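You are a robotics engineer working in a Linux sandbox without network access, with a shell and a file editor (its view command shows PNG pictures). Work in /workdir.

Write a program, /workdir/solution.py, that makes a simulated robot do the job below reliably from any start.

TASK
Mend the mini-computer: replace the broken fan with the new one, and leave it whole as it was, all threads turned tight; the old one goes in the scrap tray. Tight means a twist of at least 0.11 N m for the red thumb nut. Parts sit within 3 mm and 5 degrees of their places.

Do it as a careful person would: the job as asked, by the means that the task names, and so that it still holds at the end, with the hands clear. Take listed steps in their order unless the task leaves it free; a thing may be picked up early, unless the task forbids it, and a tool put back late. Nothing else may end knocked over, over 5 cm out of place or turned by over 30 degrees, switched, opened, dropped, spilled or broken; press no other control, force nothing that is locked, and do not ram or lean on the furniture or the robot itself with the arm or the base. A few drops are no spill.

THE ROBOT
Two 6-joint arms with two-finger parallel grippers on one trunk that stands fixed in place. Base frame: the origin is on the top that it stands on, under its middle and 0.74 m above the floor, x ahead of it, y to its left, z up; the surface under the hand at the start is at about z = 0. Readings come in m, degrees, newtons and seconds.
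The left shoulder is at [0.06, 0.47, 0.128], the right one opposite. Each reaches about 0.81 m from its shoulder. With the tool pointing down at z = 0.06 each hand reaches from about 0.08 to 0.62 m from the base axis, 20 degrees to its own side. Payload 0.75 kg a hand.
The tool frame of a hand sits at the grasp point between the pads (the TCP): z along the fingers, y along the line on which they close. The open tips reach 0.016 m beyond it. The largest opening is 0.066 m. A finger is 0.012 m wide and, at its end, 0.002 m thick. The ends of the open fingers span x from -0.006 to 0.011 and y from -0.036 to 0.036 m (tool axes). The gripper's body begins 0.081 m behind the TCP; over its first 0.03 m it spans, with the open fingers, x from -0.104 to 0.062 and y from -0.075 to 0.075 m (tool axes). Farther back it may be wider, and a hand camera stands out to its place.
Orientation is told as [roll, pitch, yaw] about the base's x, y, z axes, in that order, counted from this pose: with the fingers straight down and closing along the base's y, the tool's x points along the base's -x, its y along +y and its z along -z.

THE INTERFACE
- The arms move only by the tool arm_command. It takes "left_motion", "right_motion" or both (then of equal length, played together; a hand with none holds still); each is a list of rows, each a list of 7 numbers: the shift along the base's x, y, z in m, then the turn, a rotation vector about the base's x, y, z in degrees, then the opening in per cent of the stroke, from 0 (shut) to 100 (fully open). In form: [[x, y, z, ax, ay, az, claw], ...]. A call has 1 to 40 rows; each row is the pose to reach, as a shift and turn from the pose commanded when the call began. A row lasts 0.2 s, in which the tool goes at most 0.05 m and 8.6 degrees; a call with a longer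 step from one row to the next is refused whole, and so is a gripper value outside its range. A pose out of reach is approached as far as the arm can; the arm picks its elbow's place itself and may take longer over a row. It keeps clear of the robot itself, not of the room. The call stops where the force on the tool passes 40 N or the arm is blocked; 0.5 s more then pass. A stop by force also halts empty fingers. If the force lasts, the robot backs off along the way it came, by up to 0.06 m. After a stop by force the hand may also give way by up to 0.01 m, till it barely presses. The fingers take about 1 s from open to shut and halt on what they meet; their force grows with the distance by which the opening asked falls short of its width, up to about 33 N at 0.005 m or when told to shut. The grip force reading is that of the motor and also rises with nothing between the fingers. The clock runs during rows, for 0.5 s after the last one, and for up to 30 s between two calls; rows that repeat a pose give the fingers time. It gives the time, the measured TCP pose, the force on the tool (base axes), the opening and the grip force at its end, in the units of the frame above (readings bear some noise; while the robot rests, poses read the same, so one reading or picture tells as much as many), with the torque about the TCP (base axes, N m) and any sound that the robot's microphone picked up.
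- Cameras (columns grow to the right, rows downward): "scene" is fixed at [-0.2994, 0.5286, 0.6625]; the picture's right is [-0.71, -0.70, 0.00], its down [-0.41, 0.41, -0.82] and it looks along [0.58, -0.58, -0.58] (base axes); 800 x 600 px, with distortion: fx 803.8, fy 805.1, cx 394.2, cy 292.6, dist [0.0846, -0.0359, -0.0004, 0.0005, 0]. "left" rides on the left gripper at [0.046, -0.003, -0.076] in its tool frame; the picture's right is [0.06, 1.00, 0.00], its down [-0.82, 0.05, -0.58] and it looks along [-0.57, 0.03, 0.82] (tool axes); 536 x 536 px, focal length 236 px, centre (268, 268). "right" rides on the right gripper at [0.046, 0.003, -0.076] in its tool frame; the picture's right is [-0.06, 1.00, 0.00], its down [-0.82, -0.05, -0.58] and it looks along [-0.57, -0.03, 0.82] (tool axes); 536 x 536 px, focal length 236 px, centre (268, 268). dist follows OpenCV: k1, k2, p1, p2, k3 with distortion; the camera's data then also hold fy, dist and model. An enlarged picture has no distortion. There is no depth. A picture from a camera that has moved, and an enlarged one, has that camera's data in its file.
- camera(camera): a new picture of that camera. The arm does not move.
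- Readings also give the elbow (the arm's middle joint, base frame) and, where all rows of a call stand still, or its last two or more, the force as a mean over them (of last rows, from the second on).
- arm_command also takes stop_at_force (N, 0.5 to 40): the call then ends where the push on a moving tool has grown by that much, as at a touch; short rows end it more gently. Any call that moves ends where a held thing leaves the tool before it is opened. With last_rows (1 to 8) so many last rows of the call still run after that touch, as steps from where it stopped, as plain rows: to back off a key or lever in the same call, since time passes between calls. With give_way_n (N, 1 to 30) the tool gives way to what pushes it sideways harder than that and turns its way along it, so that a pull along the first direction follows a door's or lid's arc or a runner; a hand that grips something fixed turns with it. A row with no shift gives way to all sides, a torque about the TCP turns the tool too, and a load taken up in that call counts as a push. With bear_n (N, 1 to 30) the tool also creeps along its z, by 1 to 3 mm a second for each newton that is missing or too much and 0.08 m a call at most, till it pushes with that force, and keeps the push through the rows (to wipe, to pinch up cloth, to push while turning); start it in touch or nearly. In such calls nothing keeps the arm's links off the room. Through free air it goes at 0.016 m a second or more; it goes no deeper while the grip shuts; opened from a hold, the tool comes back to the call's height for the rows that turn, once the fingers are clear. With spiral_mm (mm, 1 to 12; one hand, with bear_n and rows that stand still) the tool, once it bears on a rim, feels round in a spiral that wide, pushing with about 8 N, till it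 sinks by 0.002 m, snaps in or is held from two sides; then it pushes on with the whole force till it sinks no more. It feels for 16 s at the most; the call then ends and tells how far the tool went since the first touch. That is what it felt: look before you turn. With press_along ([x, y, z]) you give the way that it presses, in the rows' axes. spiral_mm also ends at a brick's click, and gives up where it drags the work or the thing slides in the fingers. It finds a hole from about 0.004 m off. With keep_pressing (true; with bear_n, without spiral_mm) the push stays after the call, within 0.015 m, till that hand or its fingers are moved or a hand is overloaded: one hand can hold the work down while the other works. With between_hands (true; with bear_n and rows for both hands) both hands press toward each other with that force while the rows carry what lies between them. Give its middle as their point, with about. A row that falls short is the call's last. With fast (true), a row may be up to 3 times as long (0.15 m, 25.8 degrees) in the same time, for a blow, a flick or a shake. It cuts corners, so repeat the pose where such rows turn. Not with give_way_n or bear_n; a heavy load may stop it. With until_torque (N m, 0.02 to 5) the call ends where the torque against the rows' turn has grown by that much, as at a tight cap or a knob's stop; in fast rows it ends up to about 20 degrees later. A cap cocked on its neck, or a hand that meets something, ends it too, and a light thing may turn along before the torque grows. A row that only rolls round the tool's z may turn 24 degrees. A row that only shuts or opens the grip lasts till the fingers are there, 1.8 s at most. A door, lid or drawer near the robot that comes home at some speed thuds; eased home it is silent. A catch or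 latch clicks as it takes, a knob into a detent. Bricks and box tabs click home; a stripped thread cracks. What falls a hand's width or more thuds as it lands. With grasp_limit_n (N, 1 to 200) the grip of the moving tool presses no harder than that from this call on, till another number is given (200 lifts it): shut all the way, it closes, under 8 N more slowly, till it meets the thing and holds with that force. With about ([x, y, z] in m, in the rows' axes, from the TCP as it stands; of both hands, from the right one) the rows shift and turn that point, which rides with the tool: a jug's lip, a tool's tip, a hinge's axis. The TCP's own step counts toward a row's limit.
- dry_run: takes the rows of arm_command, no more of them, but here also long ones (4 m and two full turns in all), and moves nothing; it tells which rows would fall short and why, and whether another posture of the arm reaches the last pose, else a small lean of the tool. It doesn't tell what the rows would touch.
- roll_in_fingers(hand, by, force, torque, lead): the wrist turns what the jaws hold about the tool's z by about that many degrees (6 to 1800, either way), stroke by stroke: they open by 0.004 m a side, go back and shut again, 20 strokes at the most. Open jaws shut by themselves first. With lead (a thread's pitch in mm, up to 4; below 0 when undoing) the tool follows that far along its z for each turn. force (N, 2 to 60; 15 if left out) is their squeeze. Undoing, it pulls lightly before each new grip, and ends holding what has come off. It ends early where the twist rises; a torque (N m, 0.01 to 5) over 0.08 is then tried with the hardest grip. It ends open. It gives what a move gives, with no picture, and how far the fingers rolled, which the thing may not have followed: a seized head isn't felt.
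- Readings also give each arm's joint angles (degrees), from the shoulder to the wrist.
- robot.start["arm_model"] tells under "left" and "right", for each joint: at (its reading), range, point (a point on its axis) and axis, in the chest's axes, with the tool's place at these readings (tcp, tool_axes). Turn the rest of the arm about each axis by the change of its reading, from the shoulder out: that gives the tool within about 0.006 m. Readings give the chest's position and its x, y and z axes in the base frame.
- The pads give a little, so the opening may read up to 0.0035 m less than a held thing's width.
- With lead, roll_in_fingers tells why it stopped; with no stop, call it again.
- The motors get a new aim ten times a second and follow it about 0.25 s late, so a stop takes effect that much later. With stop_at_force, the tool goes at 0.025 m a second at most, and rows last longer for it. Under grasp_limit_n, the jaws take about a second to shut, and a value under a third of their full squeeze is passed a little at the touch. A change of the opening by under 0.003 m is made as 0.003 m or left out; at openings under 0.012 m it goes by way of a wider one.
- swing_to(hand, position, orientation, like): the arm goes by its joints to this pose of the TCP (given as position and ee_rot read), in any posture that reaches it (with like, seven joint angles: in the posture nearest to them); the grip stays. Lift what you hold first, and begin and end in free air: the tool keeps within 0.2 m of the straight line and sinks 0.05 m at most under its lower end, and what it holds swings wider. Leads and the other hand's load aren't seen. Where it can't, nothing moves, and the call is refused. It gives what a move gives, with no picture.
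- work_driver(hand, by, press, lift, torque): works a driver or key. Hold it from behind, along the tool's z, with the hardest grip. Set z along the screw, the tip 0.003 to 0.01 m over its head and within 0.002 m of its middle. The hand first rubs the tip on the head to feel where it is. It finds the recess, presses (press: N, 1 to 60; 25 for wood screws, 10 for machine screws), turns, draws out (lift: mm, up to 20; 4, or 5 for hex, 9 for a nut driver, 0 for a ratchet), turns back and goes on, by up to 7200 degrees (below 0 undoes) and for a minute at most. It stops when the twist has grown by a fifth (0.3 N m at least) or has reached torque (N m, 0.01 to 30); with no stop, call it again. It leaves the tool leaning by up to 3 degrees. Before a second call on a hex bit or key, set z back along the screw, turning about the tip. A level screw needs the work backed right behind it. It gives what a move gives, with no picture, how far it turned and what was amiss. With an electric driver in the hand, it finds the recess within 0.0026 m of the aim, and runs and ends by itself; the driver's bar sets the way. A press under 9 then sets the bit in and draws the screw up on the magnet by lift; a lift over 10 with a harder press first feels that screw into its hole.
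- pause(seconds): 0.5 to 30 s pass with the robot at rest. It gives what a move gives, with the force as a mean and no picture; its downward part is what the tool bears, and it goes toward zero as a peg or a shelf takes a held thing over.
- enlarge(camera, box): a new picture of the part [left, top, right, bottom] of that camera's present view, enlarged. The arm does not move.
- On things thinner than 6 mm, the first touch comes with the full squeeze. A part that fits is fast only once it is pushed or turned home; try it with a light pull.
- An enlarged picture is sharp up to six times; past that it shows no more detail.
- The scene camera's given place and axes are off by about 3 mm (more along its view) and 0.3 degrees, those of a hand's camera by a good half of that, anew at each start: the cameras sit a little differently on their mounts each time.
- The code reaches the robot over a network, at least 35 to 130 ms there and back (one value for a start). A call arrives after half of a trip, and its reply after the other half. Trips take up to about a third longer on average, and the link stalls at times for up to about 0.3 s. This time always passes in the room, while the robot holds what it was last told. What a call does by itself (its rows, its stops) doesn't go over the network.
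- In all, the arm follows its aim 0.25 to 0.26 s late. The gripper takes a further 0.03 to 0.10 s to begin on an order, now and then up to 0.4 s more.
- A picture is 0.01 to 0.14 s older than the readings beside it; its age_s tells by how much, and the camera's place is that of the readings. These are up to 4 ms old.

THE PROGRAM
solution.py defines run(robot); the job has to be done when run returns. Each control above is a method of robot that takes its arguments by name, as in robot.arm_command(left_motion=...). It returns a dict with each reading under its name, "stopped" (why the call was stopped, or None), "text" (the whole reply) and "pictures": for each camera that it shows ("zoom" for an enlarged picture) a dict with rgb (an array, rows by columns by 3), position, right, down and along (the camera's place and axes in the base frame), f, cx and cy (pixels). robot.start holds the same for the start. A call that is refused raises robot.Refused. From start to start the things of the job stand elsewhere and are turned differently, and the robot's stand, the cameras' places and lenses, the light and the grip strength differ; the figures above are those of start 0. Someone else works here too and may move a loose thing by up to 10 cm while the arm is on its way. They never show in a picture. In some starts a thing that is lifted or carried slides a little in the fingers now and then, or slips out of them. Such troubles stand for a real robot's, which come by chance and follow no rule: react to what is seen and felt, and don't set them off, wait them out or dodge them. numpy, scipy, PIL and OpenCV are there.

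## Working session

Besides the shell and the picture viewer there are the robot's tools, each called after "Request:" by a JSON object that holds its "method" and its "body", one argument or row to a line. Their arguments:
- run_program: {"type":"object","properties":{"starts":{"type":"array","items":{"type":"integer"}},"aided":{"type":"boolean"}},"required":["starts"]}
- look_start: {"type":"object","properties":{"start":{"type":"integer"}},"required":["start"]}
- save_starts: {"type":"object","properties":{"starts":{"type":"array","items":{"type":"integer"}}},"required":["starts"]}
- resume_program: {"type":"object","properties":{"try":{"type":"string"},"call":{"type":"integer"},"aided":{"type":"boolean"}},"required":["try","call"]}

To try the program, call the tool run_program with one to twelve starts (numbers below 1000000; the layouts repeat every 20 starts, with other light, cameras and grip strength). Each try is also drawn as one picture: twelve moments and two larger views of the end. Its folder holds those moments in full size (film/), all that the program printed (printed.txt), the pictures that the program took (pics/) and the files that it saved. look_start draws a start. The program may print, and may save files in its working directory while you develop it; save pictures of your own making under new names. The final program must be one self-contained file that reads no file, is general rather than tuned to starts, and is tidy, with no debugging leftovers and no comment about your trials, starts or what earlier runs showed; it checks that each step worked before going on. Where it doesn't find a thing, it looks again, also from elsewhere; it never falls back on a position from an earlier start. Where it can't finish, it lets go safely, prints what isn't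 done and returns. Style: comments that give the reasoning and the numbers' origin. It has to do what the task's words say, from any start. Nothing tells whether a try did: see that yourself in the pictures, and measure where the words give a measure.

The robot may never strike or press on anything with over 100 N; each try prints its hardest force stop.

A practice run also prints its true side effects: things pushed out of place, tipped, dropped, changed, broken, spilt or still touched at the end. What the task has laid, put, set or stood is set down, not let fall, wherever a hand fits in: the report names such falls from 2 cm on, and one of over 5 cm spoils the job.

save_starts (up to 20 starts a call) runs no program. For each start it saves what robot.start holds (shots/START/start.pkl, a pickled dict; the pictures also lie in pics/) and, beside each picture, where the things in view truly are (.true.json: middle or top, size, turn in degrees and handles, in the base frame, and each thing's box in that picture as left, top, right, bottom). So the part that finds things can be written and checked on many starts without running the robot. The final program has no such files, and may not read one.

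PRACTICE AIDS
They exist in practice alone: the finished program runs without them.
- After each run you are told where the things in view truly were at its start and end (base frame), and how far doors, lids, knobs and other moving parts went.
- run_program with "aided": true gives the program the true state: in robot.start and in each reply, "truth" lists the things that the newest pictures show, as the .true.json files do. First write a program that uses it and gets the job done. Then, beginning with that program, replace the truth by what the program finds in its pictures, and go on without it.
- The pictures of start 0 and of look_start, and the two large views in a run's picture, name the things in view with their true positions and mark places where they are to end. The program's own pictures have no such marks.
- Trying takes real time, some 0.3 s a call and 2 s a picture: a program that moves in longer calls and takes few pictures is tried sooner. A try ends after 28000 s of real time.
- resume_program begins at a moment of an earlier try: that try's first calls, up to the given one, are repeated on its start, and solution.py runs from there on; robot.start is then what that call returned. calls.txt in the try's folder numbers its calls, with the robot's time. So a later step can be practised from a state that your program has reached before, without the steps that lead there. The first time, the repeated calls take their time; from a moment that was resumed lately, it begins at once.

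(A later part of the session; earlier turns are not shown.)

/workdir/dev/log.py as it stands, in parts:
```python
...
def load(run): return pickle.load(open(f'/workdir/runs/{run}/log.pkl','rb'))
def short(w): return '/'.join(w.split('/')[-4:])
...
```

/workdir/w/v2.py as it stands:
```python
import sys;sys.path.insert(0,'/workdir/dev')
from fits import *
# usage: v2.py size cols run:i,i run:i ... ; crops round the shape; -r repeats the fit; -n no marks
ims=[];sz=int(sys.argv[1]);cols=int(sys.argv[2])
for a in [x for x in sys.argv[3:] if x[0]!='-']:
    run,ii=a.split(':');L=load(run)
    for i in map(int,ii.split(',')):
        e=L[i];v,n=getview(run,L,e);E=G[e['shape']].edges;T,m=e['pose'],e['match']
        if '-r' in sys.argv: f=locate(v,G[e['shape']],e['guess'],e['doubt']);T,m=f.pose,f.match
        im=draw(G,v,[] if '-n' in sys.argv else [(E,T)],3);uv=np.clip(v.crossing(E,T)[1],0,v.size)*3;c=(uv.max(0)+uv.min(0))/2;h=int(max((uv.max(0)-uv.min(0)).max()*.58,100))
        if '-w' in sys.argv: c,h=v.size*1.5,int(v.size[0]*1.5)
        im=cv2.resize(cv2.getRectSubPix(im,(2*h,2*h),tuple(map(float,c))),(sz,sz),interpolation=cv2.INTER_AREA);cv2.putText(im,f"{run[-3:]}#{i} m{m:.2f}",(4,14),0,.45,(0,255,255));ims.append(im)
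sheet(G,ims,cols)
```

View /workdir/w/o.png

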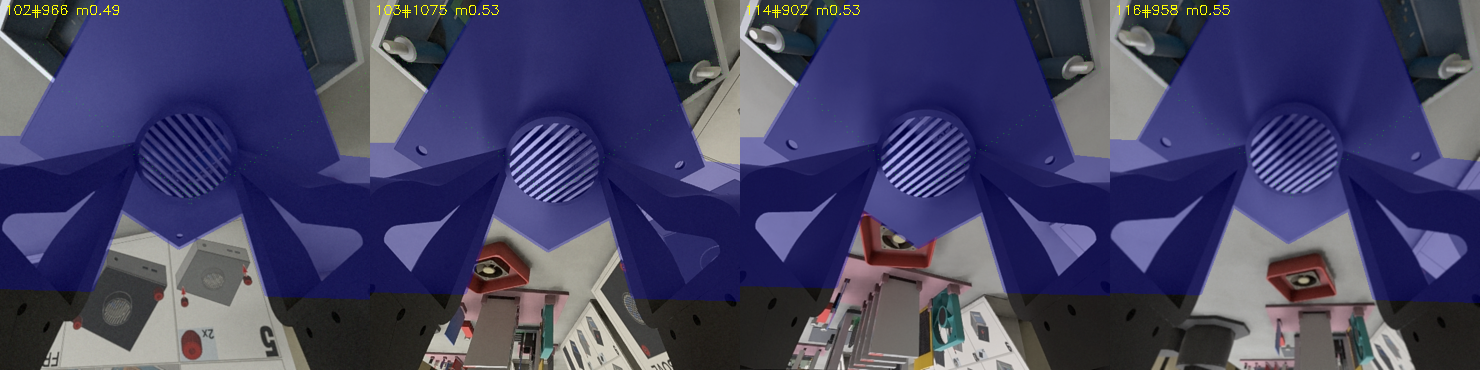

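```bash
cd /workdir; python3 dev/log.py 025_start116 790 861 -f | grep NUT | cut -c1-190; python3 - <<'E'
import sys;sys.path.insert(0,'/workdir/dev')
from log import *
L=load('025_start116')
for e in L:
    if e['kind']=='call' and 795<=e['n']<=864 and e['truth'] and 'left_position' in e['r']:
        print(e['n'],short(e['where'])[-16:],np.round(np.array(e['r']['left_position'])*1e3,1),[(np.round(np.array(t['centre'])*1e3).astype(int).tolist(),t['tilt']) for t in e['truth'] if 'nut' in t['name']][:1],round(e['r']['left_ft_force'][2]),e['arms']['left']['grip'][:3,3]*1e3,e['arms']['left']['error'][0]*1e3//0.1/10)
E
```

```text
   800 fit#1404 take/grip/approach/look NUT (170.7 144.8 0.0 y-142.2 t0.0) d [-0.1, 0.1, 0.0, 0.0, 0.0, 0.0] m0.59 s1.00
   802 fit#1408 take/grip/approach/look NUT (170.7 144.4 -0.0 y-142.2 t0.0) d [-0.0, -0.4, -0.0, -0.0, -0.0, 0.0] m0.68 s1.00
   809 fit#1421 ake/lift/view/inspect_load NUT (171.8 144.8 19.6 y-142.3 t0.2) d [0.2, -0.3, -0.7, 0.2, 0.2, -0.0] m0.61 s0.70
   812 fit#1427 ter/look/view/inspect_load NUT (258.4 165.5 77.3 y128.3 t0.1) d [0.6, 0.6, -0.9, -0.1, -0.1, -0.0] m0.58 s0.66
   813 fit#1430 aim/look/view/inspect_load NUT (258.1 165.0 78.5 y128.3 t0.3) d [-0.3, -0.3, -0.7, 0.1, -0.2, 0.0] m0.65 s0.65
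   816 fit#1437 nter/aim/view/inspect_load NUT (257.0 161.4 77.0 y128.7 t0.3) d [0.1, 0.0, 0.4, -0.0, 0.3, 0.0] m0.72 s0.71
   821 fit#1448 eat/look/view/inspect_load NUT (256.3 162.3 51.0 y128.5 t0.4) d [-0.2, -0.1, -0.6, 0.1, -0.2, 0.0] m0.55 s0.66
   821 fit#1449 eat/look/view/inspect_load NUT (258.3 163.9 55.3 y128.5 t1.8) d [1.8, 1.5, 3.7, -1.3, 1.1, -0.0] m0.62 s0.62
   823 fit#1454 aim/look/view/inspect_load NUT (258.5 164.0 56.8 y128.9 t0.6) d [0.0, 0.1, 0.4, -0.3, 0.5, 0.0] m0.65 s0.65
   826 fit#1462 nter/aim/view/inspect_load NUT (256.4 161.6 77.9 y128.0 t0.0) d [0.0, -0.1, 0.2, 0.0, 0.1, -0.0] m0.63 s0.68
   840 fit#1491 eat/look/view/inspect_load NUT (255.3 159.7 57.4 y128.3 t0.6) d [-0.6, -0.4, 0.4, 0.1, -0.2, 0.0] m0.47 s0.64
   840 fit#1492 eat/look/view/inspect_load NUT (251.1 155.8 48.2 y128.3 t1.1) d [-4.8, -4.3, -8.8, -0.1, -0.7, 0.0] m0.75 s0.71
   842 fit#1497 aim/look/view/inspect_load NUT (257.4 162.1 55.3 y128.3 t0.3) d [-0.1, -0.2, -0.3, 0.1, -0.1, -0.0] m0.73 s0.70
   849 fit#1512 nter/aim/view/inspect_load NUT (256.4 161.1 76.7 y128.7 t0.7) d [0.1, 0.1, -0.5, 0.3, -0.6, -0.0] m0.76 s0.78
   861 fit#1537 eat/look/view/inspect_load NUT (258.9 160.8 49.3 y128.5 t0.5) d [-0.3, -0.1, -0.2, -0.3, -0.1, 0.0] m0.70 s0.70
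795 /overlook/travel [343.2 151.3 157.7] [([169, 140, 7], 0)] 1 [-0.08  0.02 19.4 ] -0.4
797 oach/set_fingers [342.2 152.4 157.9] [([169, 140, 7], 0)] 0 [-0.08  0.02 19.4 ] -0.4
798 /approach/travel [170.4 144.9  93. ] [([169, 140, 7], 0)] 0 [-0.08  0.02 19.4 ] -2.6
799 /approach/travel [171.  145.4  68.9] [([169, 140, 7], 0)] 2 [-0.08  0.02 19.4 ] -2.6
801 ke/grip/approach [170.  144.3  40.3] [([169, 140, 7], 0)] 2 [-0.08  0.02 19.4 ] -2.6
803 take/grip/settle [170.4 143.9  34. ] [([169, 140, 7], 0)] 2 [-0.08  0.02 19.4 ] -2.5
804 take/grip/settle [171.7 143.6  21.7] [([169, 140, 7], 0)] 3 [-0.08  0.02 19.4 ] -2.5
805 /take/grip/relax [171.7 144.   21.2] [([169, 140, 7], 0)] 0 [-0.08  0.02 19.4 ] -2.5
806 t_on/set_fingers [172.  143.9  21.3] [([169, 141, 7], 1)] 0 [-0.08  0.02 19.4 ] -2.5
807 /fetch/take/lift [172.6 143.3  29.6] [([170, 140, 16], 1)] -4 [ 1.21  0.   18.82] -2.5
808 /fetch/take/lift [172.3 144.2  41.6] [([170, 141, 27], 1)] -4 [ 1.21  0.   18.82] -2.5
810 _on/enter/travel [172.4 144.2  94.1] [([169, 141, 78], 2)] -4 [ 0.88 -0.01 19.49] -2.5
811 _on/enter/travel [257.3 164.4  99.8] [([256, 161, 84], 1)] -1 [ 0.88 -0.01 19.49] -2.1
814 enter/aim/settle [257.  161.3 105.1] [([256, 158, 89], 1)] 0 [ 1.25 -0.05 21.14] -0.1
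815 enter/aim/settle [256.1 160.6  97.8] [([255, 158, 82], 1)] 1 [ 1.25 -0.05 21.14] -0.1
817 screw_on/enter [254.6 161.3  82.3] [([254, 158, 67], 1)] 3 [ 1.38  0.   20.75] -0.1
818 _on/enter/settle [254.5 161.3  75.5] [([254, 159, 60], 1)] 2 [ 1.38  0.   20.75] -0.1
819 w_on/enter/lower [255.5 161.7  72.4] [([255, 159, 57], 0)] 10 [ 1.38  0.   20.75] -0.1
820 w_on/enter/lower [255.5 161.7  72.4] [([255, 159, 57], 0)] 15 [ 1.38  0.   20.75] -0.1
822 screw_on/enter [255.4 161.1  73.4] [([255, 158, 58], 0)] -1 [ 3.69 -0.09 16.99] -0.2
824 enter/aim/settle [252.8 158.2 100.6] [([252, 155, 85], 1)] -4 [ 3.81 -0.19 16.61] -0.2
825 enter/aim/settle [253.  158.8  94.3] [([252, 156, 79], 1)] 2 [ 3.81 -0.19 16.61] -0.2
827 screw_on/enter [252.5 159.8  77.3] [([252, 157, 62], 1)] 2 [ 3.79 -0.08 16.43] -0.2
828 _on/enter/settle [252.4 159.6  75.4] [([252, 157, 60], 1)] 16 [ 3.79 -0.08 16.43] -0.2
829 _on/enter/settle [252.4 159.9  76.6] [([252, 157, 61], 1)] -2 [ 3.79 -0.08 16.43] -0.2
830 _on/enter/settle [252.7 159.   75.4] [([252, 156, 60], 1)] 16 [ 3.79 -0.08 16.43] -0.2
831 _on/enter/settle [252.3 158.8  77.5] [([252, 156, 62], 1)] -1 [ 3.79 -0.08 16.43] -0.2
832 _on/enter/settle [252.3 158.4  74.8] [([252, 155, 60], 2)] 20 [ 3.79 -0.08 16.43] -0.2
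833 _on/enter/settle [252.5 158.8  77.5] [([252, 156, 62], 2)] -1 [ 3.79 -0.08 16.43] -0.2
834 _on/enter/settle [252.6 158.4  74.8] [([252, 156, 60], 3)] 19 [ 3.79 -0.08 16.43] -0.2
835 _on/enter/settle [253.3 159.4  76.4] [([253, 157, 61], 3)] -3 [ 3.79 -0.08 16.43] -0.2
836 _on/enter/settle [254.2 158.7  74.5] [([254, 156, 60], 5)] 23 [ 3.79 -0.08 16.43] -0.2
837 _on/enter/settle [252.  159.3  75.3] [([251, 156, 60], 5)] -2 [ 3.79 -0.08 16.43] -0.2
838 _on/enter/settle [252.1 158.5  74. ] [([251, 156, 59], 5)] 23 [ 3.79 -0.08 16.43] -0.2
839 w_on/enter/lower [252.5 157.5  73.4] [([252, 155, 59], 8)] 23 [ 3.79 -0.08 16.43] -0.2
841 screw_on/enter [259.3 163.6  80.9] [([258, 161, 67], 8)] -4 [-2.96  0.27 24.99] -0.3
843 enter/aim/settle [258.4 162.7 107.7] [([257, 160, 94], 8)] -3 [-3.16  0.34 25.25] -0.2
844 enter/aim/settle [257.1 162.6  99.5] [([256, 160, 85], 8)] 3 [-3.16  0.34 25.25] -0.2
845 enter/aim/settle [258.8 163.7 108.6] [([258, 160, 93], 8)] -4 [-3.16  0.34 25.25] -0.2
846 enter/aim/settle [257.8 164.5 100.1] [([257, 162, 85], 8)] 2 [-3.16  0.34 25.25] -0.2
847 enter/aim/settle [258.8 162.8 110.3] [([258, 160, 95], 8)] -3 [-3.16  0.34 25.25] -0.2
848 enter/aim/settle [258.3 162.6 102.7] [([257, 160, 87], 8)] 2 [-3.16  0.34 25.25] -0.2
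850 screw_on/enter [259.9 164.6  85.6] [([259, 161, 70], 7)] 2 [-3.07  0.37 25.77] -0.2
851 _on/enter/settle [260.  164.3  79.2] [([259, 161, 64], 7)] 2 [-3.07  0.37 25.77] -0.2
852 _on/enter/settle [260.2 162.8  86.8] [([259, 160, 71], 7)] -3 [-3.07  0.37 25.77] -0.2
853 _on/enter/settle [260.1 163.6  79. ] [([259, 161, 64], 7)] 2 [-3.07  0.37 25.77] -0.2
854 _on/enter/settle [260.6 162.7  85.9] [([259, 160, 71], 7)] -3 [-3.07  0.37 25.77] -0.2
855 _on/enter/settle [259.6 163.8  79.9] [([258, 161, 65], 7)] 2 [-3.07  0.37 25.77] -0.2
856 _on/enter/settle [259.3 163.5  86.8] [([258, 161, 72], 7)] -4 [-3.07  0.37 25.77] -0.2
857 _on/enter/settle [260.  163.   80.7] [([259, 160, 65], 7)] 3 [-3.07  0.37 25.77] -0.2
858 w_on/enter/lower [260.5 163.2  77. ] [([259, 160, 62], 7)] 2 [-3.07  0.37 25.77] -0.2
859 w_on/enter/lower [260.4 163.2  75.7] [([259, 160, 60], 7)] 10 [-3.07  0.37 25.77] -0.2
860 w_on/enter/lower [261.3 162.7  75.4] [([260, 160, 60], 5)] 16 [-3.07  0.37 25.77] -0.2
862 _on/let_go/relax [261.5 162.4  75.4] [([260, 159, 60], 4)] 1 [-3.34  0.25 25.97] -0.2
863 t_go/set_fingers [261.6 162.4  75.5] [([271, 166, 53], 90)] -1 [-3.34  0.25 25.97] -0.2
864 screw_on/let_go [262.2 161.5 106.2] [([271, 166, 53], 90)] -3 [-3.34  0.25 25.97] -0.2
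```

```bash
cd /workdir; python3 w/v2.py 370 4 025_start116:1448,1449,1437,1492,1512,1537,1552,1408; cp w/o.png w/o1.png;  python3 w/v2.py 370 4 025_start116:1448,1437,1512,1552 -n; python3 -c "
import cv2,numpy as np
cv2.imwrite('/workdir/w/o.png',np.vstack([cv2.imread('/workdir/w/o1.png'),cv2.imread('/workdir/w/o.png')]))"
```

```text
(no output)
```

View /workdir/w/o.png

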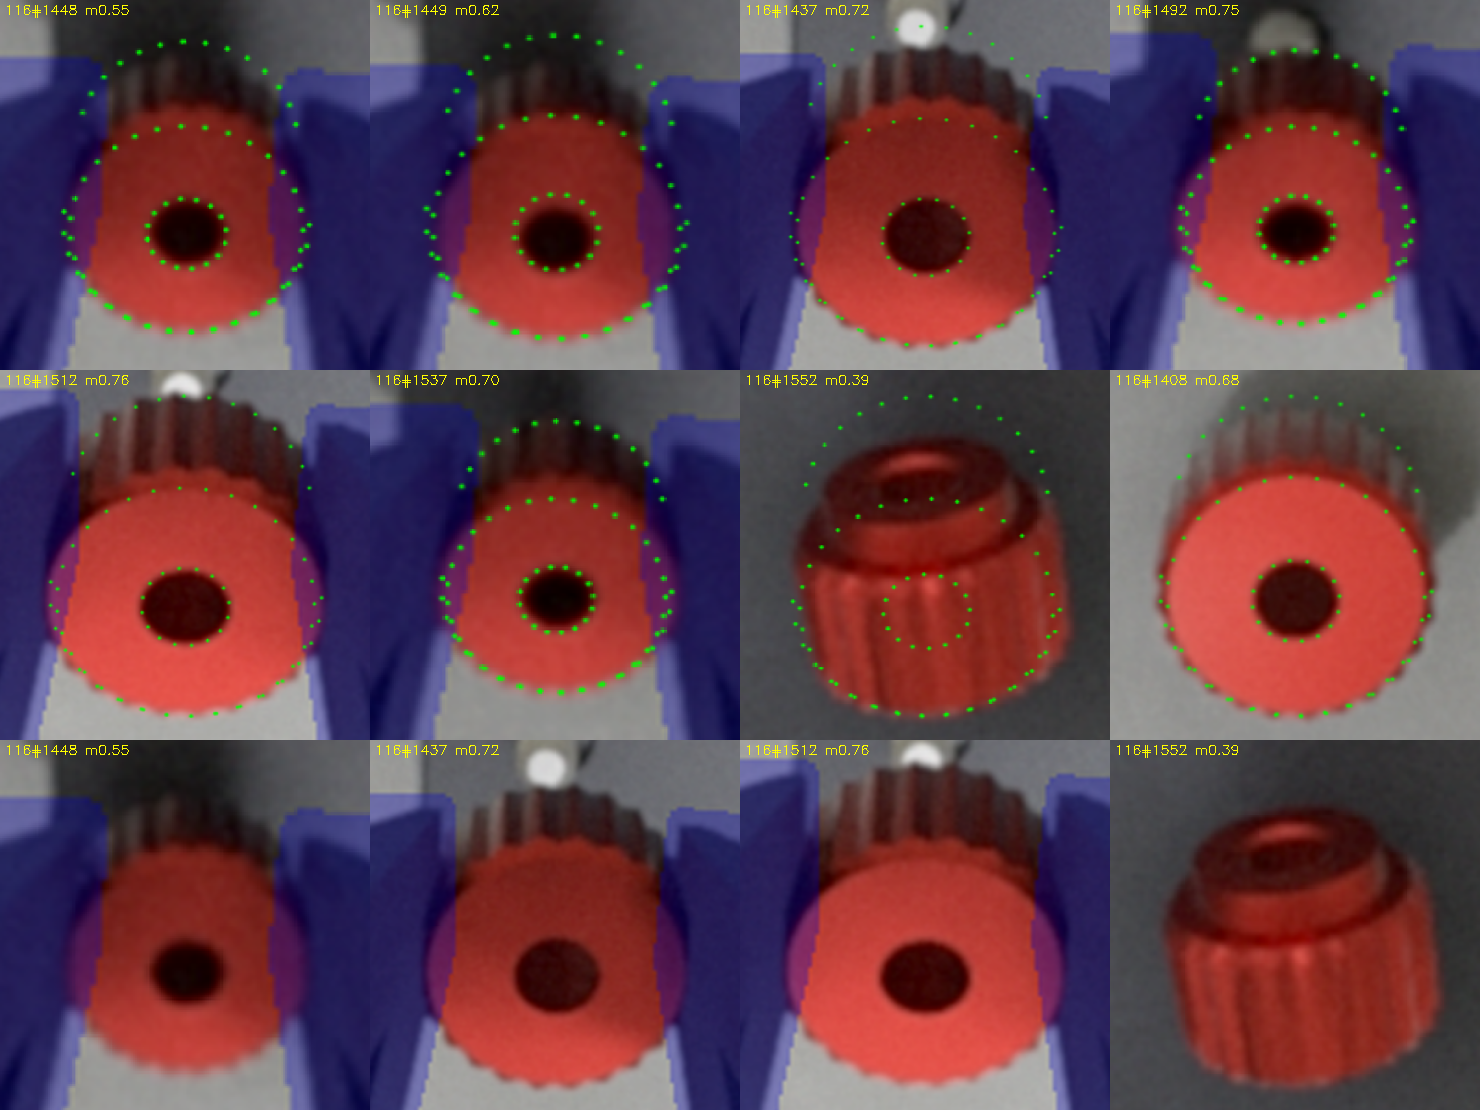

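```bash
cd /workdir; python3 w/v2.py 490 3 023_start13:699,707,714,721,728,735 -w
```

```text
(no output)
```

View /workdir/w/o.png

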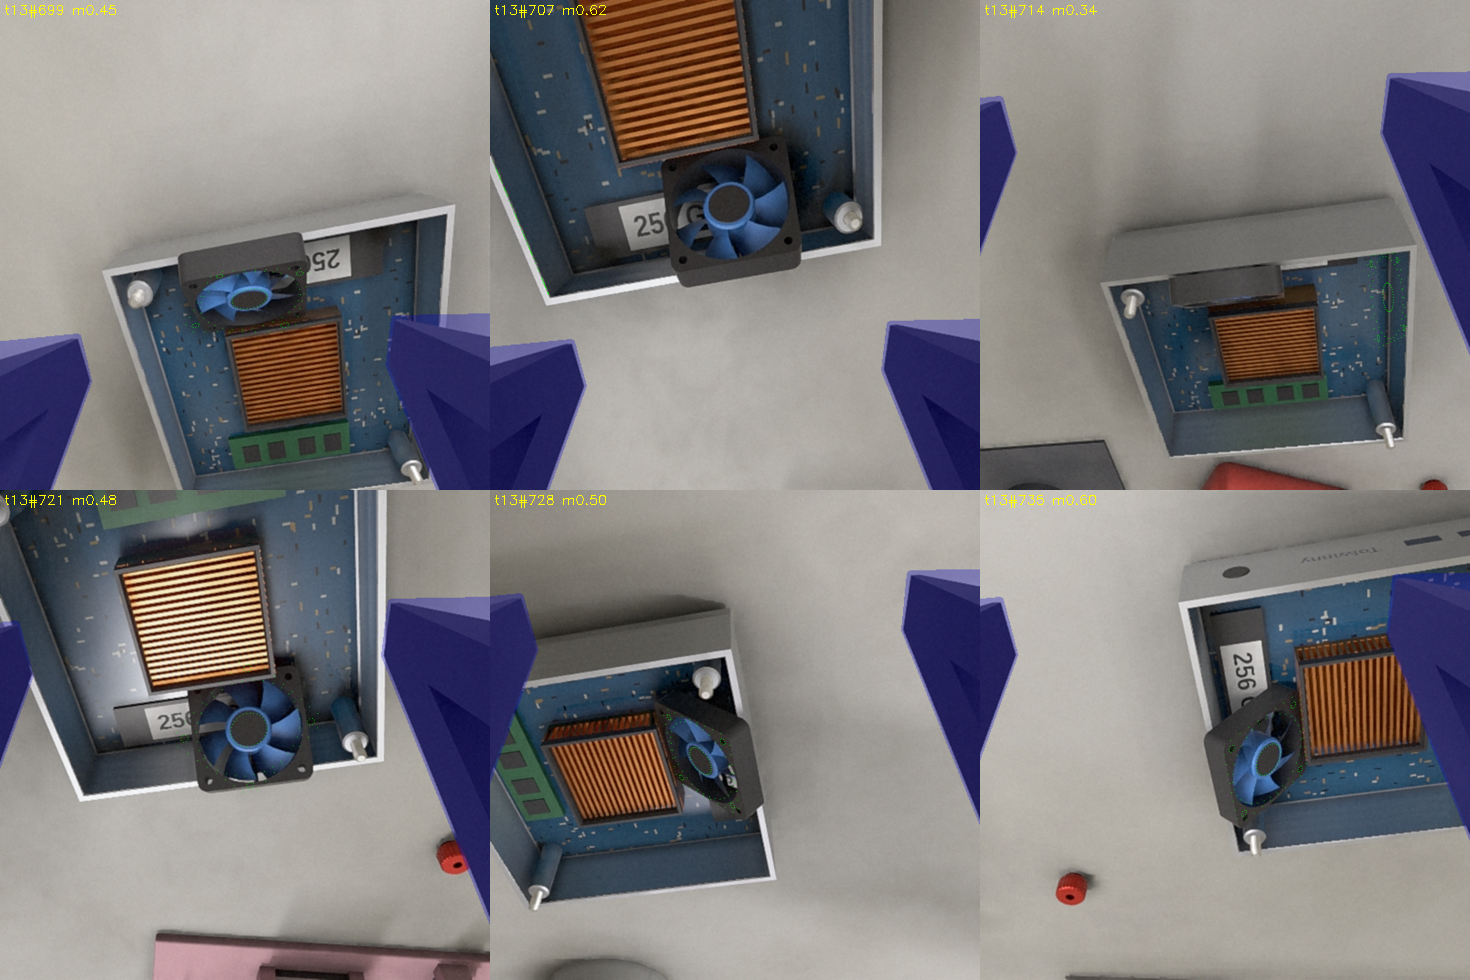

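```bash
cd /workdir && wc -l src/* && cat src/10_geo.py src/20_vision.py
```

```text
   91 src/10_geo.py
  291 src/20_vision.py
  131 src/25_shapes.py
   45 src/30_kin.py
  136 src/40_arm.py
  182 src/45_eye.py
  226 src/50_bench.py
  192 src/55_look.py
  276 src/60_handling.py
  268 src/70_job.py
 1838 total
import copy
from contextlib import suppress
from functools import partial

import cv2
import numpy as np
from numpy.linalg import inv, norm
from scipy.spatial.transform import Rotation

MM = 0.001
UP = np.array([0.0, 0.0, 1.0])


# ---------------------------------------------------------------- poses (4 x 4; m and degrees)

def pose(position=(0, 0, 0), turn=(0, 0, 0)):
    """The pose with this position and this rotation vector."""
    T = np.eye(4)
    T[:3, :3] = Rotation.from_rotvec(np.array(turn, float), degrees=True).as_matrix()
    T[:3, 3] = position
    return T


def from_axes(axes, position):
    """The pose nearest to three rounded axes."""
    u, _, v = np.linalg.svd(np.array(axes, float).T)
    T = pose(position)
    T[:3, :3] = u @ v
    return T


def flat(x, y, z, yaw):
    return pose((x, y, z), (0, 0, yaw))


def spun(yaw):
    return flat(0, 0, 0, yaw)


def raised(T, dz):
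    return pose((0, 0, dz)) @ T


def drawn_back(T, distance):
    """Tool pose T, drawn back along the fingers."""
    return T @ pose((0, 0, -distance))


def apply(T, points):
    return np.asarray(points) @ T[:3, :3].T + T[:3, 3]


def turn_of(R):
    return Rotation.from_matrix(R[:3, :3]).as_rotvec(degrees=True)


def gap(A, B):
    """The shift and the turn, in base axes, that take pose A to pose B."""
    return np.r_[B[:3, 3] - A[:3, 3], turn_of(B[:3, :3] @ A[:3, :3].T)]


def moved(T, step):
    """The inverse of gap: T after that shift, and that turn about its own origin."""
    out = pose(T[:3, 3] + step[:3], step[3:])
    out[:3, :3] = out[:3, :3] @ T[:3, :3]
    return out


def yaw_of(T):
    return np.degrees(np.arctan2(T[1, 0] - T[0, 1], T[0, 0] + T[1, 1]))


def tilt_of(T):
    return np.degrees(np.arccos(np.clip(T[2, 2], -1, 1)))


def levelled(T, z):
    return flat(T[0, 3], T[1, 3], z, yaw_of(T))


def wrap(angle, period=360.0):
    return (angle + period / 2) % period - period / 2


def apart(A, B):
    return norm(A[:2, 3] - B[:2, 3])


# The tool's axes with the fingers straight down and no yaw.
FINGERS_DOWN = np.diag([-1.0, 1.0, -1.0, 1.0])


# ---------------------------------------------------------------- fitting shapes to pictures

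# How red, green and blue change on crossing an edge outward. Changes are taken as shares of the
# local value, which makes them independent of the light and of the camera's colour cast.
LIGHTER = np.array([1, 1, 1]) / 3
REDDER = np.array([1.0, -0.5, -0.5])
BLUER = np.array([-1.0, 0.0, 1.0])
WARMER = np.array([1.0, 0.0, 0.0])
ANY = np.zeros(3)


class Edges:
    """Points along the edges of a shape, in its own frame.

    out points across the edge, tone says how the colour changes that way, and drop is the height
    of the wall under the edge: where that wall faces the camera, its foot is the outline."""

    def __init__(self, point, out, tone, drop=0.0, along=None):
        self.point, self.out = np.array(point, float), np.array(out, float)
        self.tone = np.broadcast_to(tone, self.point.shape)
        self.drop = np.broadcast_to(drop, len(self.point))
        self.along = np.cross(UP, self.out) if along is None else np.array(along, float)

    def __add__(self, other):
        return Edges(*(np.concatenate([getattr(self, k), getattr(other, k)])
                       for k in ("point", "out", "tone", "drop", "along")))

    def every(self, n):
        return Edges(self.point[::n], self.out[::n], self.tone[::n], self.drop[::n], self.along[::n])

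    def seen_from(self, eye):
        facing = ((eye - self.point) * self.out).sum(1) > 0
        return self.point - (facing * self.drop)[:, None] * UP


def rectangle(half, z, tone, drop=0.0, corner=1.5, n=30):
    """The four sides of a rectangle (mm), without its corners."""
    point, out = [], []
    for o in np.array([[1, 0, 0], [0, 1, 0], [-1, 0, 0], [0, -1, 0]]):
        reach, length = np.broadcast_to(half, 2)[::1 if o[0] else -1]
        s = np.linspace(-1, 1, n)[:, None] * (length - corner)
        point += list(o * reach + s * np.cross(UP, o) + z * UP)
        out += [o] * n
    return Edges(np.array(point) * MM, out, tone, drop * MM)


def circle(radius, z, tone, drop=0.0, at=(0, 0), n=48):
    a = (np.arange(n) + 0.5) * 2 * np.pi / n
    out = np.c_[np.cos(a), np.sin(a), 0 * a]
    return Edges((out * radius + [*at, z]) * MM, out, tone, drop * MM)


# Points on a fan's blades.
BLADES = (circle(13, 8, ANY, n=24) + circle(18, 8, ANY, n=24)).point


class View:
    """A picture with its camera's pose; hidden marks the pixels that the robot itself covers."""

    def __init__(self, picture, camera_pose=None):
        self.data = picture
        self.pose = self.told_pose(picture) if camera_pose is None else camera_pose
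        self.smooth = cv2.GaussianBlur(picture["rgb"].astype(np.float32) + 12, (0, 0), 0.7)
        self.size = np.array(self.smooth.shape[1::-1])
        self.hidden = np.zeros(self.smooth.shape[:2], np.uint8)
        self.focal = np.array([picture["f"], picture.get("fy", picture["f"])])
        self.centre = np.array([picture["cx"], picture["cy"]]) - 0.5
        self.blurred = {}

    @staticmethod
    def told_pose(picture):
        return from_axes([picture[k] for k in ("right", "down", "along")], picture["position"])

    def project(self, points):
        p = (points - self.pose[:3, 3]) @ self.pose[:3, :3]
        x = p[..., :2] / np.maximum(p[..., 2:], 0.004)
        if self.data.get("dist") is not None:
            k1, k2 = self.data["dist"][:2]
            r2 = np.minimum((x ** 2).sum(-1, keepdims=True), 1.0)
            x = x * (1 + k1 * r2 + k2 * r2 ** 2)
        return x * self.focal + self.centre

    def pixel_size(self, point):
        return norm(point - self.pose[:3, 3]) / self.focal[0]

    def hide(self, points, margin=2):
        """Mark the convex body with these corners as covering what lies behind it."""
        hull = cv2.convexHull(np.round(self.project(points)).astype(np.int32))
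        cv2.fillConvexPoly(self.hidden, hull, 1)
        cv2.polylines(self.hidden, [hull], True, 1, 2 * margin + 1)

    def filled(self, shape, T):
        """This view with the dark gaps closed between the stripes of a shape at about T."""
        if not shape.stripes:
            return self
        middle, beside = self.project(apply(T, [(0, 0, shape.top), (shape.stripes, 0, shape.top)]))
        view, size = copy.copy(self), 2 * int(min(norm(beside - middle), 40) / 2) + 3
        view.smooth = cv2.morphologyEx(self.smooth, cv2.MORPH_CLOSE,
                                       cv2.getStructuringElement(cv2.MORPH_ELLIPSE, (size, size)))
        view.blurred = {}
        return view

    def index(self, uv):
        """The flat index of the nearest pixels, and whether these show the room."""
        ij = np.round(uv).astype(int)
        inside = ((ij >= 2) & (ij < self.size - 2)).all(-1)
        k = np.where(inside, ij[..., 1] * self.size[0] + ij[..., 0], 0)
        return k, inside & (self.hidden.ravel()[k] == 0)

    def slopes(self, blur):
        """The colour steps to the right and downward, spread over about blur pixels. Gentle
        slopes, such as the rim of a shadow, are left out."""
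        sigma = 1.4 ** round(np.log(np.clip(blur, 0.7, 25)) / np.log(1.4))
        if sigma not in self.blurred:
            du, dv = (cv2.Sobel(np.log(self.smooth), -1, *d) / 8 for d in ((1, 0), (0, 1)))
            steep = (du ** 2 + dv ** 2).mean(-1, keepdims=True)
            keep = steep / (steep + 0.015 ** 2) * (self.hidden[..., None] == 0)
            self.blurred[sigma] = [cv2.GaussianBlur(d * keep, (0, 0), sigma).reshape(-1, 3)
                                   * 2.5 * np.hypot(sigma, 1) for d in (du, dv)]
        return self.blurred[sigma]

    def crossing(self, edges, T):
        """Where the edge points of a shape at T lie, with their directions across and along."""
        points = edges.seen_from(apply(inv(T), self.pose[:3, 3]))
        uv = self.project(apply(T, points))
        along = self.project(apply(T, points + 1e-4 * edges.along)) - uv
        along /= norm(along, axis=1, keepdims=True) + 1e-12
        across = along[:, ::-1] * [1, -1]
        outward = self.project(apply(T, points + 1e-4 * edges.out)) - uv
        return points, uv, across * np.sign((outward * across).sum(1))[:, None], along


def strength(change, tone):
    """How strongly these colour changes go the expected way."""
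    return np.where(tone.any(-1), (change * tone).sum(-1), norm(change, axis=-1) / np.sqrt(3))


def search(view, edges, poses, shifts, blur):
    """Scores (0 to 1) of a shape at each of the poses, shifted by each of the shifts.

    blur (m) is how far off an edge may be and still count. What is hidden scores a little, so
    that a part half behind a finger is still found, but one wholly hidden is not."""
    middle = pose(shifts.mean(0))
    du, dv = view.slopes(blur / view.pixel_size((middle @ poses[0])[:3, 3]))
    scores = []
    for T in poses:
        points, _, across, _ = view.crossing(edges, middle @ T)
        k, seen = view.index(view.project(apply(T, points) + shifts[:, None]))
        s = strength(du[k] * across[:, :1] + dv[k] * across[:, 1:], edges.tone)
        scores.append(np.where(seen, np.maximum(s / (abs(s) + 0.15), -0.3), 0.12).mean(1))
    return np.array(scores)


class Fit:
    """A shape's pose, the share of its visible edge points that lie on edges in the picture,
    the share that is visible, and the pose's covariance (shift and turn in base axes)."""

    def __init__(self, T, match, shown, spread):
        self.pose, self.match, self.shown, self.spread = T, match, shown, spread

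    def worth(self):
        return self.match * min(self.shown, 0.6)


def refine(view, edges, T, reach, doubt, start=None):
    """Pull a shape at about T onto the edges in the picture.

    reach (m) is how far to look for them at first; doubt holds the six standard deviations of T
    (m, degrees), which keep what the picture can't tell where it was."""
    prior, start = np.diag(1 / np.square(doubt)), T if start is None else start
    unit = np.array([1e-5] * 3 + [1e-2] * 3)
    span = float(np.clip(reach / view.pixel_size(T[:3, 3]), 3, 40))
    for span in [span * 0.55 ** i for i in range(8) if span * 0.55 ** i > 2.6] + [2.5, 2.0]:
        points, uv, across, along = view.crossing(edges, T)
        steps = np.arange(-np.ceil(span) - 1.5, np.ceil(span) + 1.6, 0.5)
        line = uv[:, None] + steps[:, None] * across[:, None]
        profile = np.mean([cv2.remap(view.smooth, (line + k * along[:, None]).astype(np.float32), None,
                                     cv2.INTER_LINEAR, borderMode=cv2.BORDER_REPLICATE)
                           for k in (-1.5, 0, 1.5)], axis=0)
        change = (profile[:, 4:] - profile[:, :-4]) / profile.mean(1, keepdims=True)
        s = strength(change, edges.tone[:, None])
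        steps = steps[2:-2]
        peak = (s[:, 1:-1] >= s[:, :-2]) & (s[:, 1:-1] >= s[:, 2:]) & (s[:, 1:-1] > 0.04)
        rank = peak * np.sqrt(abs(s[:, 1:-1])) * np.exp(-0.5 * (steps[1:-1] / span) ** 2)
        row, i = np.arange(len(uv)), rank.argmax(1) + 1
        a, b, c = s[row, i - 1], s[row, i], s[row, i + 1]
        offset = steps[i] + 0.25 * (a - c) / np.minimum(a - 2 * b + c, -1e-6) * peak.any(1)
        found = uv + offset[:, None] * across
        seen = view.index(uv)[1]
        good = seen & view.index(found)[1] & peak.any(1)

        def miss(T):
            return ((view.project(apply(T, points)) - found) * across).sum(1)

        for k in range(5):
            r = miss(T)
            J = np.array([miss(moved(T, d)) - r for d in np.diag(unit)]).T / unit
            scale = max(0.6, span * 0.6 ** (k + 1))
            w = good / (1 + (r / scale) ** 2) ** 2 / scale ** 2
            information = J.T @ (J * w[:, None]) + prior
            T = moved(T, -np.linalg.solve(information, J.T @ (w * r) + prior @ gap(start, T)))
    on_edge = good & (abs(miss(T)) < max(0.8, 0.25 * MM / view.pixel_size(T[:3, 3])))
    refine.last = on_edge, seen
    return Fit(T, on_edge.sum() / max(seen.sum(), 1), seen.mean(), inv(information))


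def fit_shape(view, shape, T, reach, doubt, start=None):
    """refine with all of a shape's edges. The two fans differ mainly in the colour of their blades."""
    fit = refine(view, shape.edges, T, reach, doubt, start)
    if shape.blue is not None:
        k, seen = view.index(view.project(apply(fit.pose, BLADES)))
        red, _, blue = view.smooth.reshape(-1, 3)[k[seen]].T
        if seen.any() and (np.median((blue - red) / (blue + red)) > 0.16) != shape.blue:
            fit.match /= 2
    return fit


def sweep(view, shape, poses, radius, step, each):
    """The best places for a shape's outline in any of the poses, shifted by up to radius.

    Perspective changes its look from place to place, so a wide search goes tile by tile; each
    tile gives so many places. They come as (score, pose), the best first."""
    cells = int(radius / step + 0.5)
    grid = np.mgrid[-cells:cells + 1, -cells:cells + 1, 0:1].reshape(3, -1).T
    grid = grid[norm(grid, axis=1) <= cells + 0.5]
    grid = grid[view.index(view.project(poses[0][:3, 3] + grid * step))[1] | (cells < 20)]
    tiles, axes, found = np.round(grid / 21), np.array(poses)[:, :3, :3], []
    for tile in np.unique(tiles, axis=0):
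        shifts = grid[(tiles == tile).all(1)] * step
        scores = search(view, shape.outline.every(2), poses, shifts, 0.7 * step)
        for _ in range(each):
            i, j = np.unravel_index(scores.argmax(), scores.shape)
            found.append((scores[i, j], pose(shifts[j]) @ poses[i]))
            alike = (axes * axes[i]).sum((1, 2)) > 1 + 2 * np.cos(np.radians(30))
            scores[np.ix_(alike, norm(shifts - shifts[j], axis=1) < 2.5 * step)] = -1
    return sorted(found, key=lambda f: -f[0])


def locate(view, shape, guess, doubt):
    """The best fit of a shape within three times doubt (as in refine) of the guess."""
    radius, swing = 3 * max(doubt[:2]), min(3 * doubt[5], shape.period / 2)
    step = np.clip(radius / 40, shape.grain, 1.7 * shape.grain)
    yaws = np.linspace(-swing, swing, 2 * int(swing / np.degrees(step / shape.radius) + 0.5) + 1)
    coarse = view.filled(shape, guess)
    found = sweep(coarse, shape, [guess @ spun(a) for a in yaws], radius, step, 2)
    fits = [fit_shape(view, shape, guess, 0.6 * MM, doubt)] if radius < 0.03 else []
    for score, T in found[:6]:
        for reach in (1.5 * step + doubt[2], 0.7 * step) * int(score > 0.7 * found[0][0]):
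            rough = refine(coarse, shape.outline, T, reach, doubt)
            fits.append(fit_shape(view, shape, rough.pose, 0.6 * MM, doubt, T))
    best = max(fits or [Fit(guess, 0.0, 0.0, np.eye(6))], key=Fit.worth)
    # A fit may have caught only some of its edges. Its neighbours are tried: nearer or farther,
    # aside, tilted, turned, and one stripe on.
    sight = best.pose[:3, 3] - view.pose[:3, 3]
    hops = np.diag(np.minimum(1.5 * np.array(doubt), [1.5 * MM, 1.5 * MM, 3 * MM, 3, 3, 4]))
    hops[2, :2] = sight[:2] / sight[2] * hops[2, 2]
    if shape.stripes:
        hops = np.vstack([hops, np.r_[shape.stripes * best.pose[:3, 0], 0, 0, 0]])
    for _ in range(3):
        if best.match > 0.9 or best.match < 0.15:
            break
        start = moved(best.pose, np.r_[0, 0, gap(best.pose, guess)[2:5], 0])
        hop = max((fit_shape(view, shape, moved(best.pose, h), 1.5 * MM, doubt, start)
                   for h in (*hops, *-hops)), key=Fit.worth)
        if hop.worth() < 1.03 * best.worth():
            break
        best = hop
    return best


def locate_askew(view, shape, point, radius):
    """The best fit of a shape that lies at any slant within radius of point, with its face
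    toward the camera."""
    sight = view.pose[:3, 3] - point
    facing = pose(point, np.cross(UP, sight) * np.degrees(np.arccos(sight[2] / norm(sight))) / norm(sight[:2]))
    # From each pose to the next, the outline changes by about a tenth of its radius.
    step = max(shape.radius / 10, 2 * MM)
    slants = [spun(way) @ pose(turn=(slant, 0, 0)) @ spun(-way)
              for slant, n in ((0, 1), (22, 6), (38, 10), (51, 14), (62, 16)) for way in np.arange(n) * 360 / n]
    poses = [facing @ pose((0, 0, nearer * norm(sight))) @ slant @ spun(yaw) @ pose((0, 0, -shape.top))
             for nearer in (0, -0.1, 0.1) for slant in slants for yaw in np.arange(0, shape.period or 1, 10)]
    coarse, doubt = view.filled(shape, facing), [step, step, 0.015, 10, 10, 8]
    fits = []
    for _, T in sweep(coarse, shape, poses, radius, step, 8)[:30]:
        for reach in (2 * step, step):
            rough = refine(coarse, shape.outline, T, reach, doubt)
            fits.append(fit_shape(view, shape, rough.pose, 1.5 * MM, doubt))
    fits = sorted(fits, key=Fit.worth)[-4:]
    return max(fits + [locate(view, shape, fit.pose, [2 * MM, 2 * MM, 5 * MM, 4, 4, 3]) for fit in fits],
               key=Fit.worth)
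```

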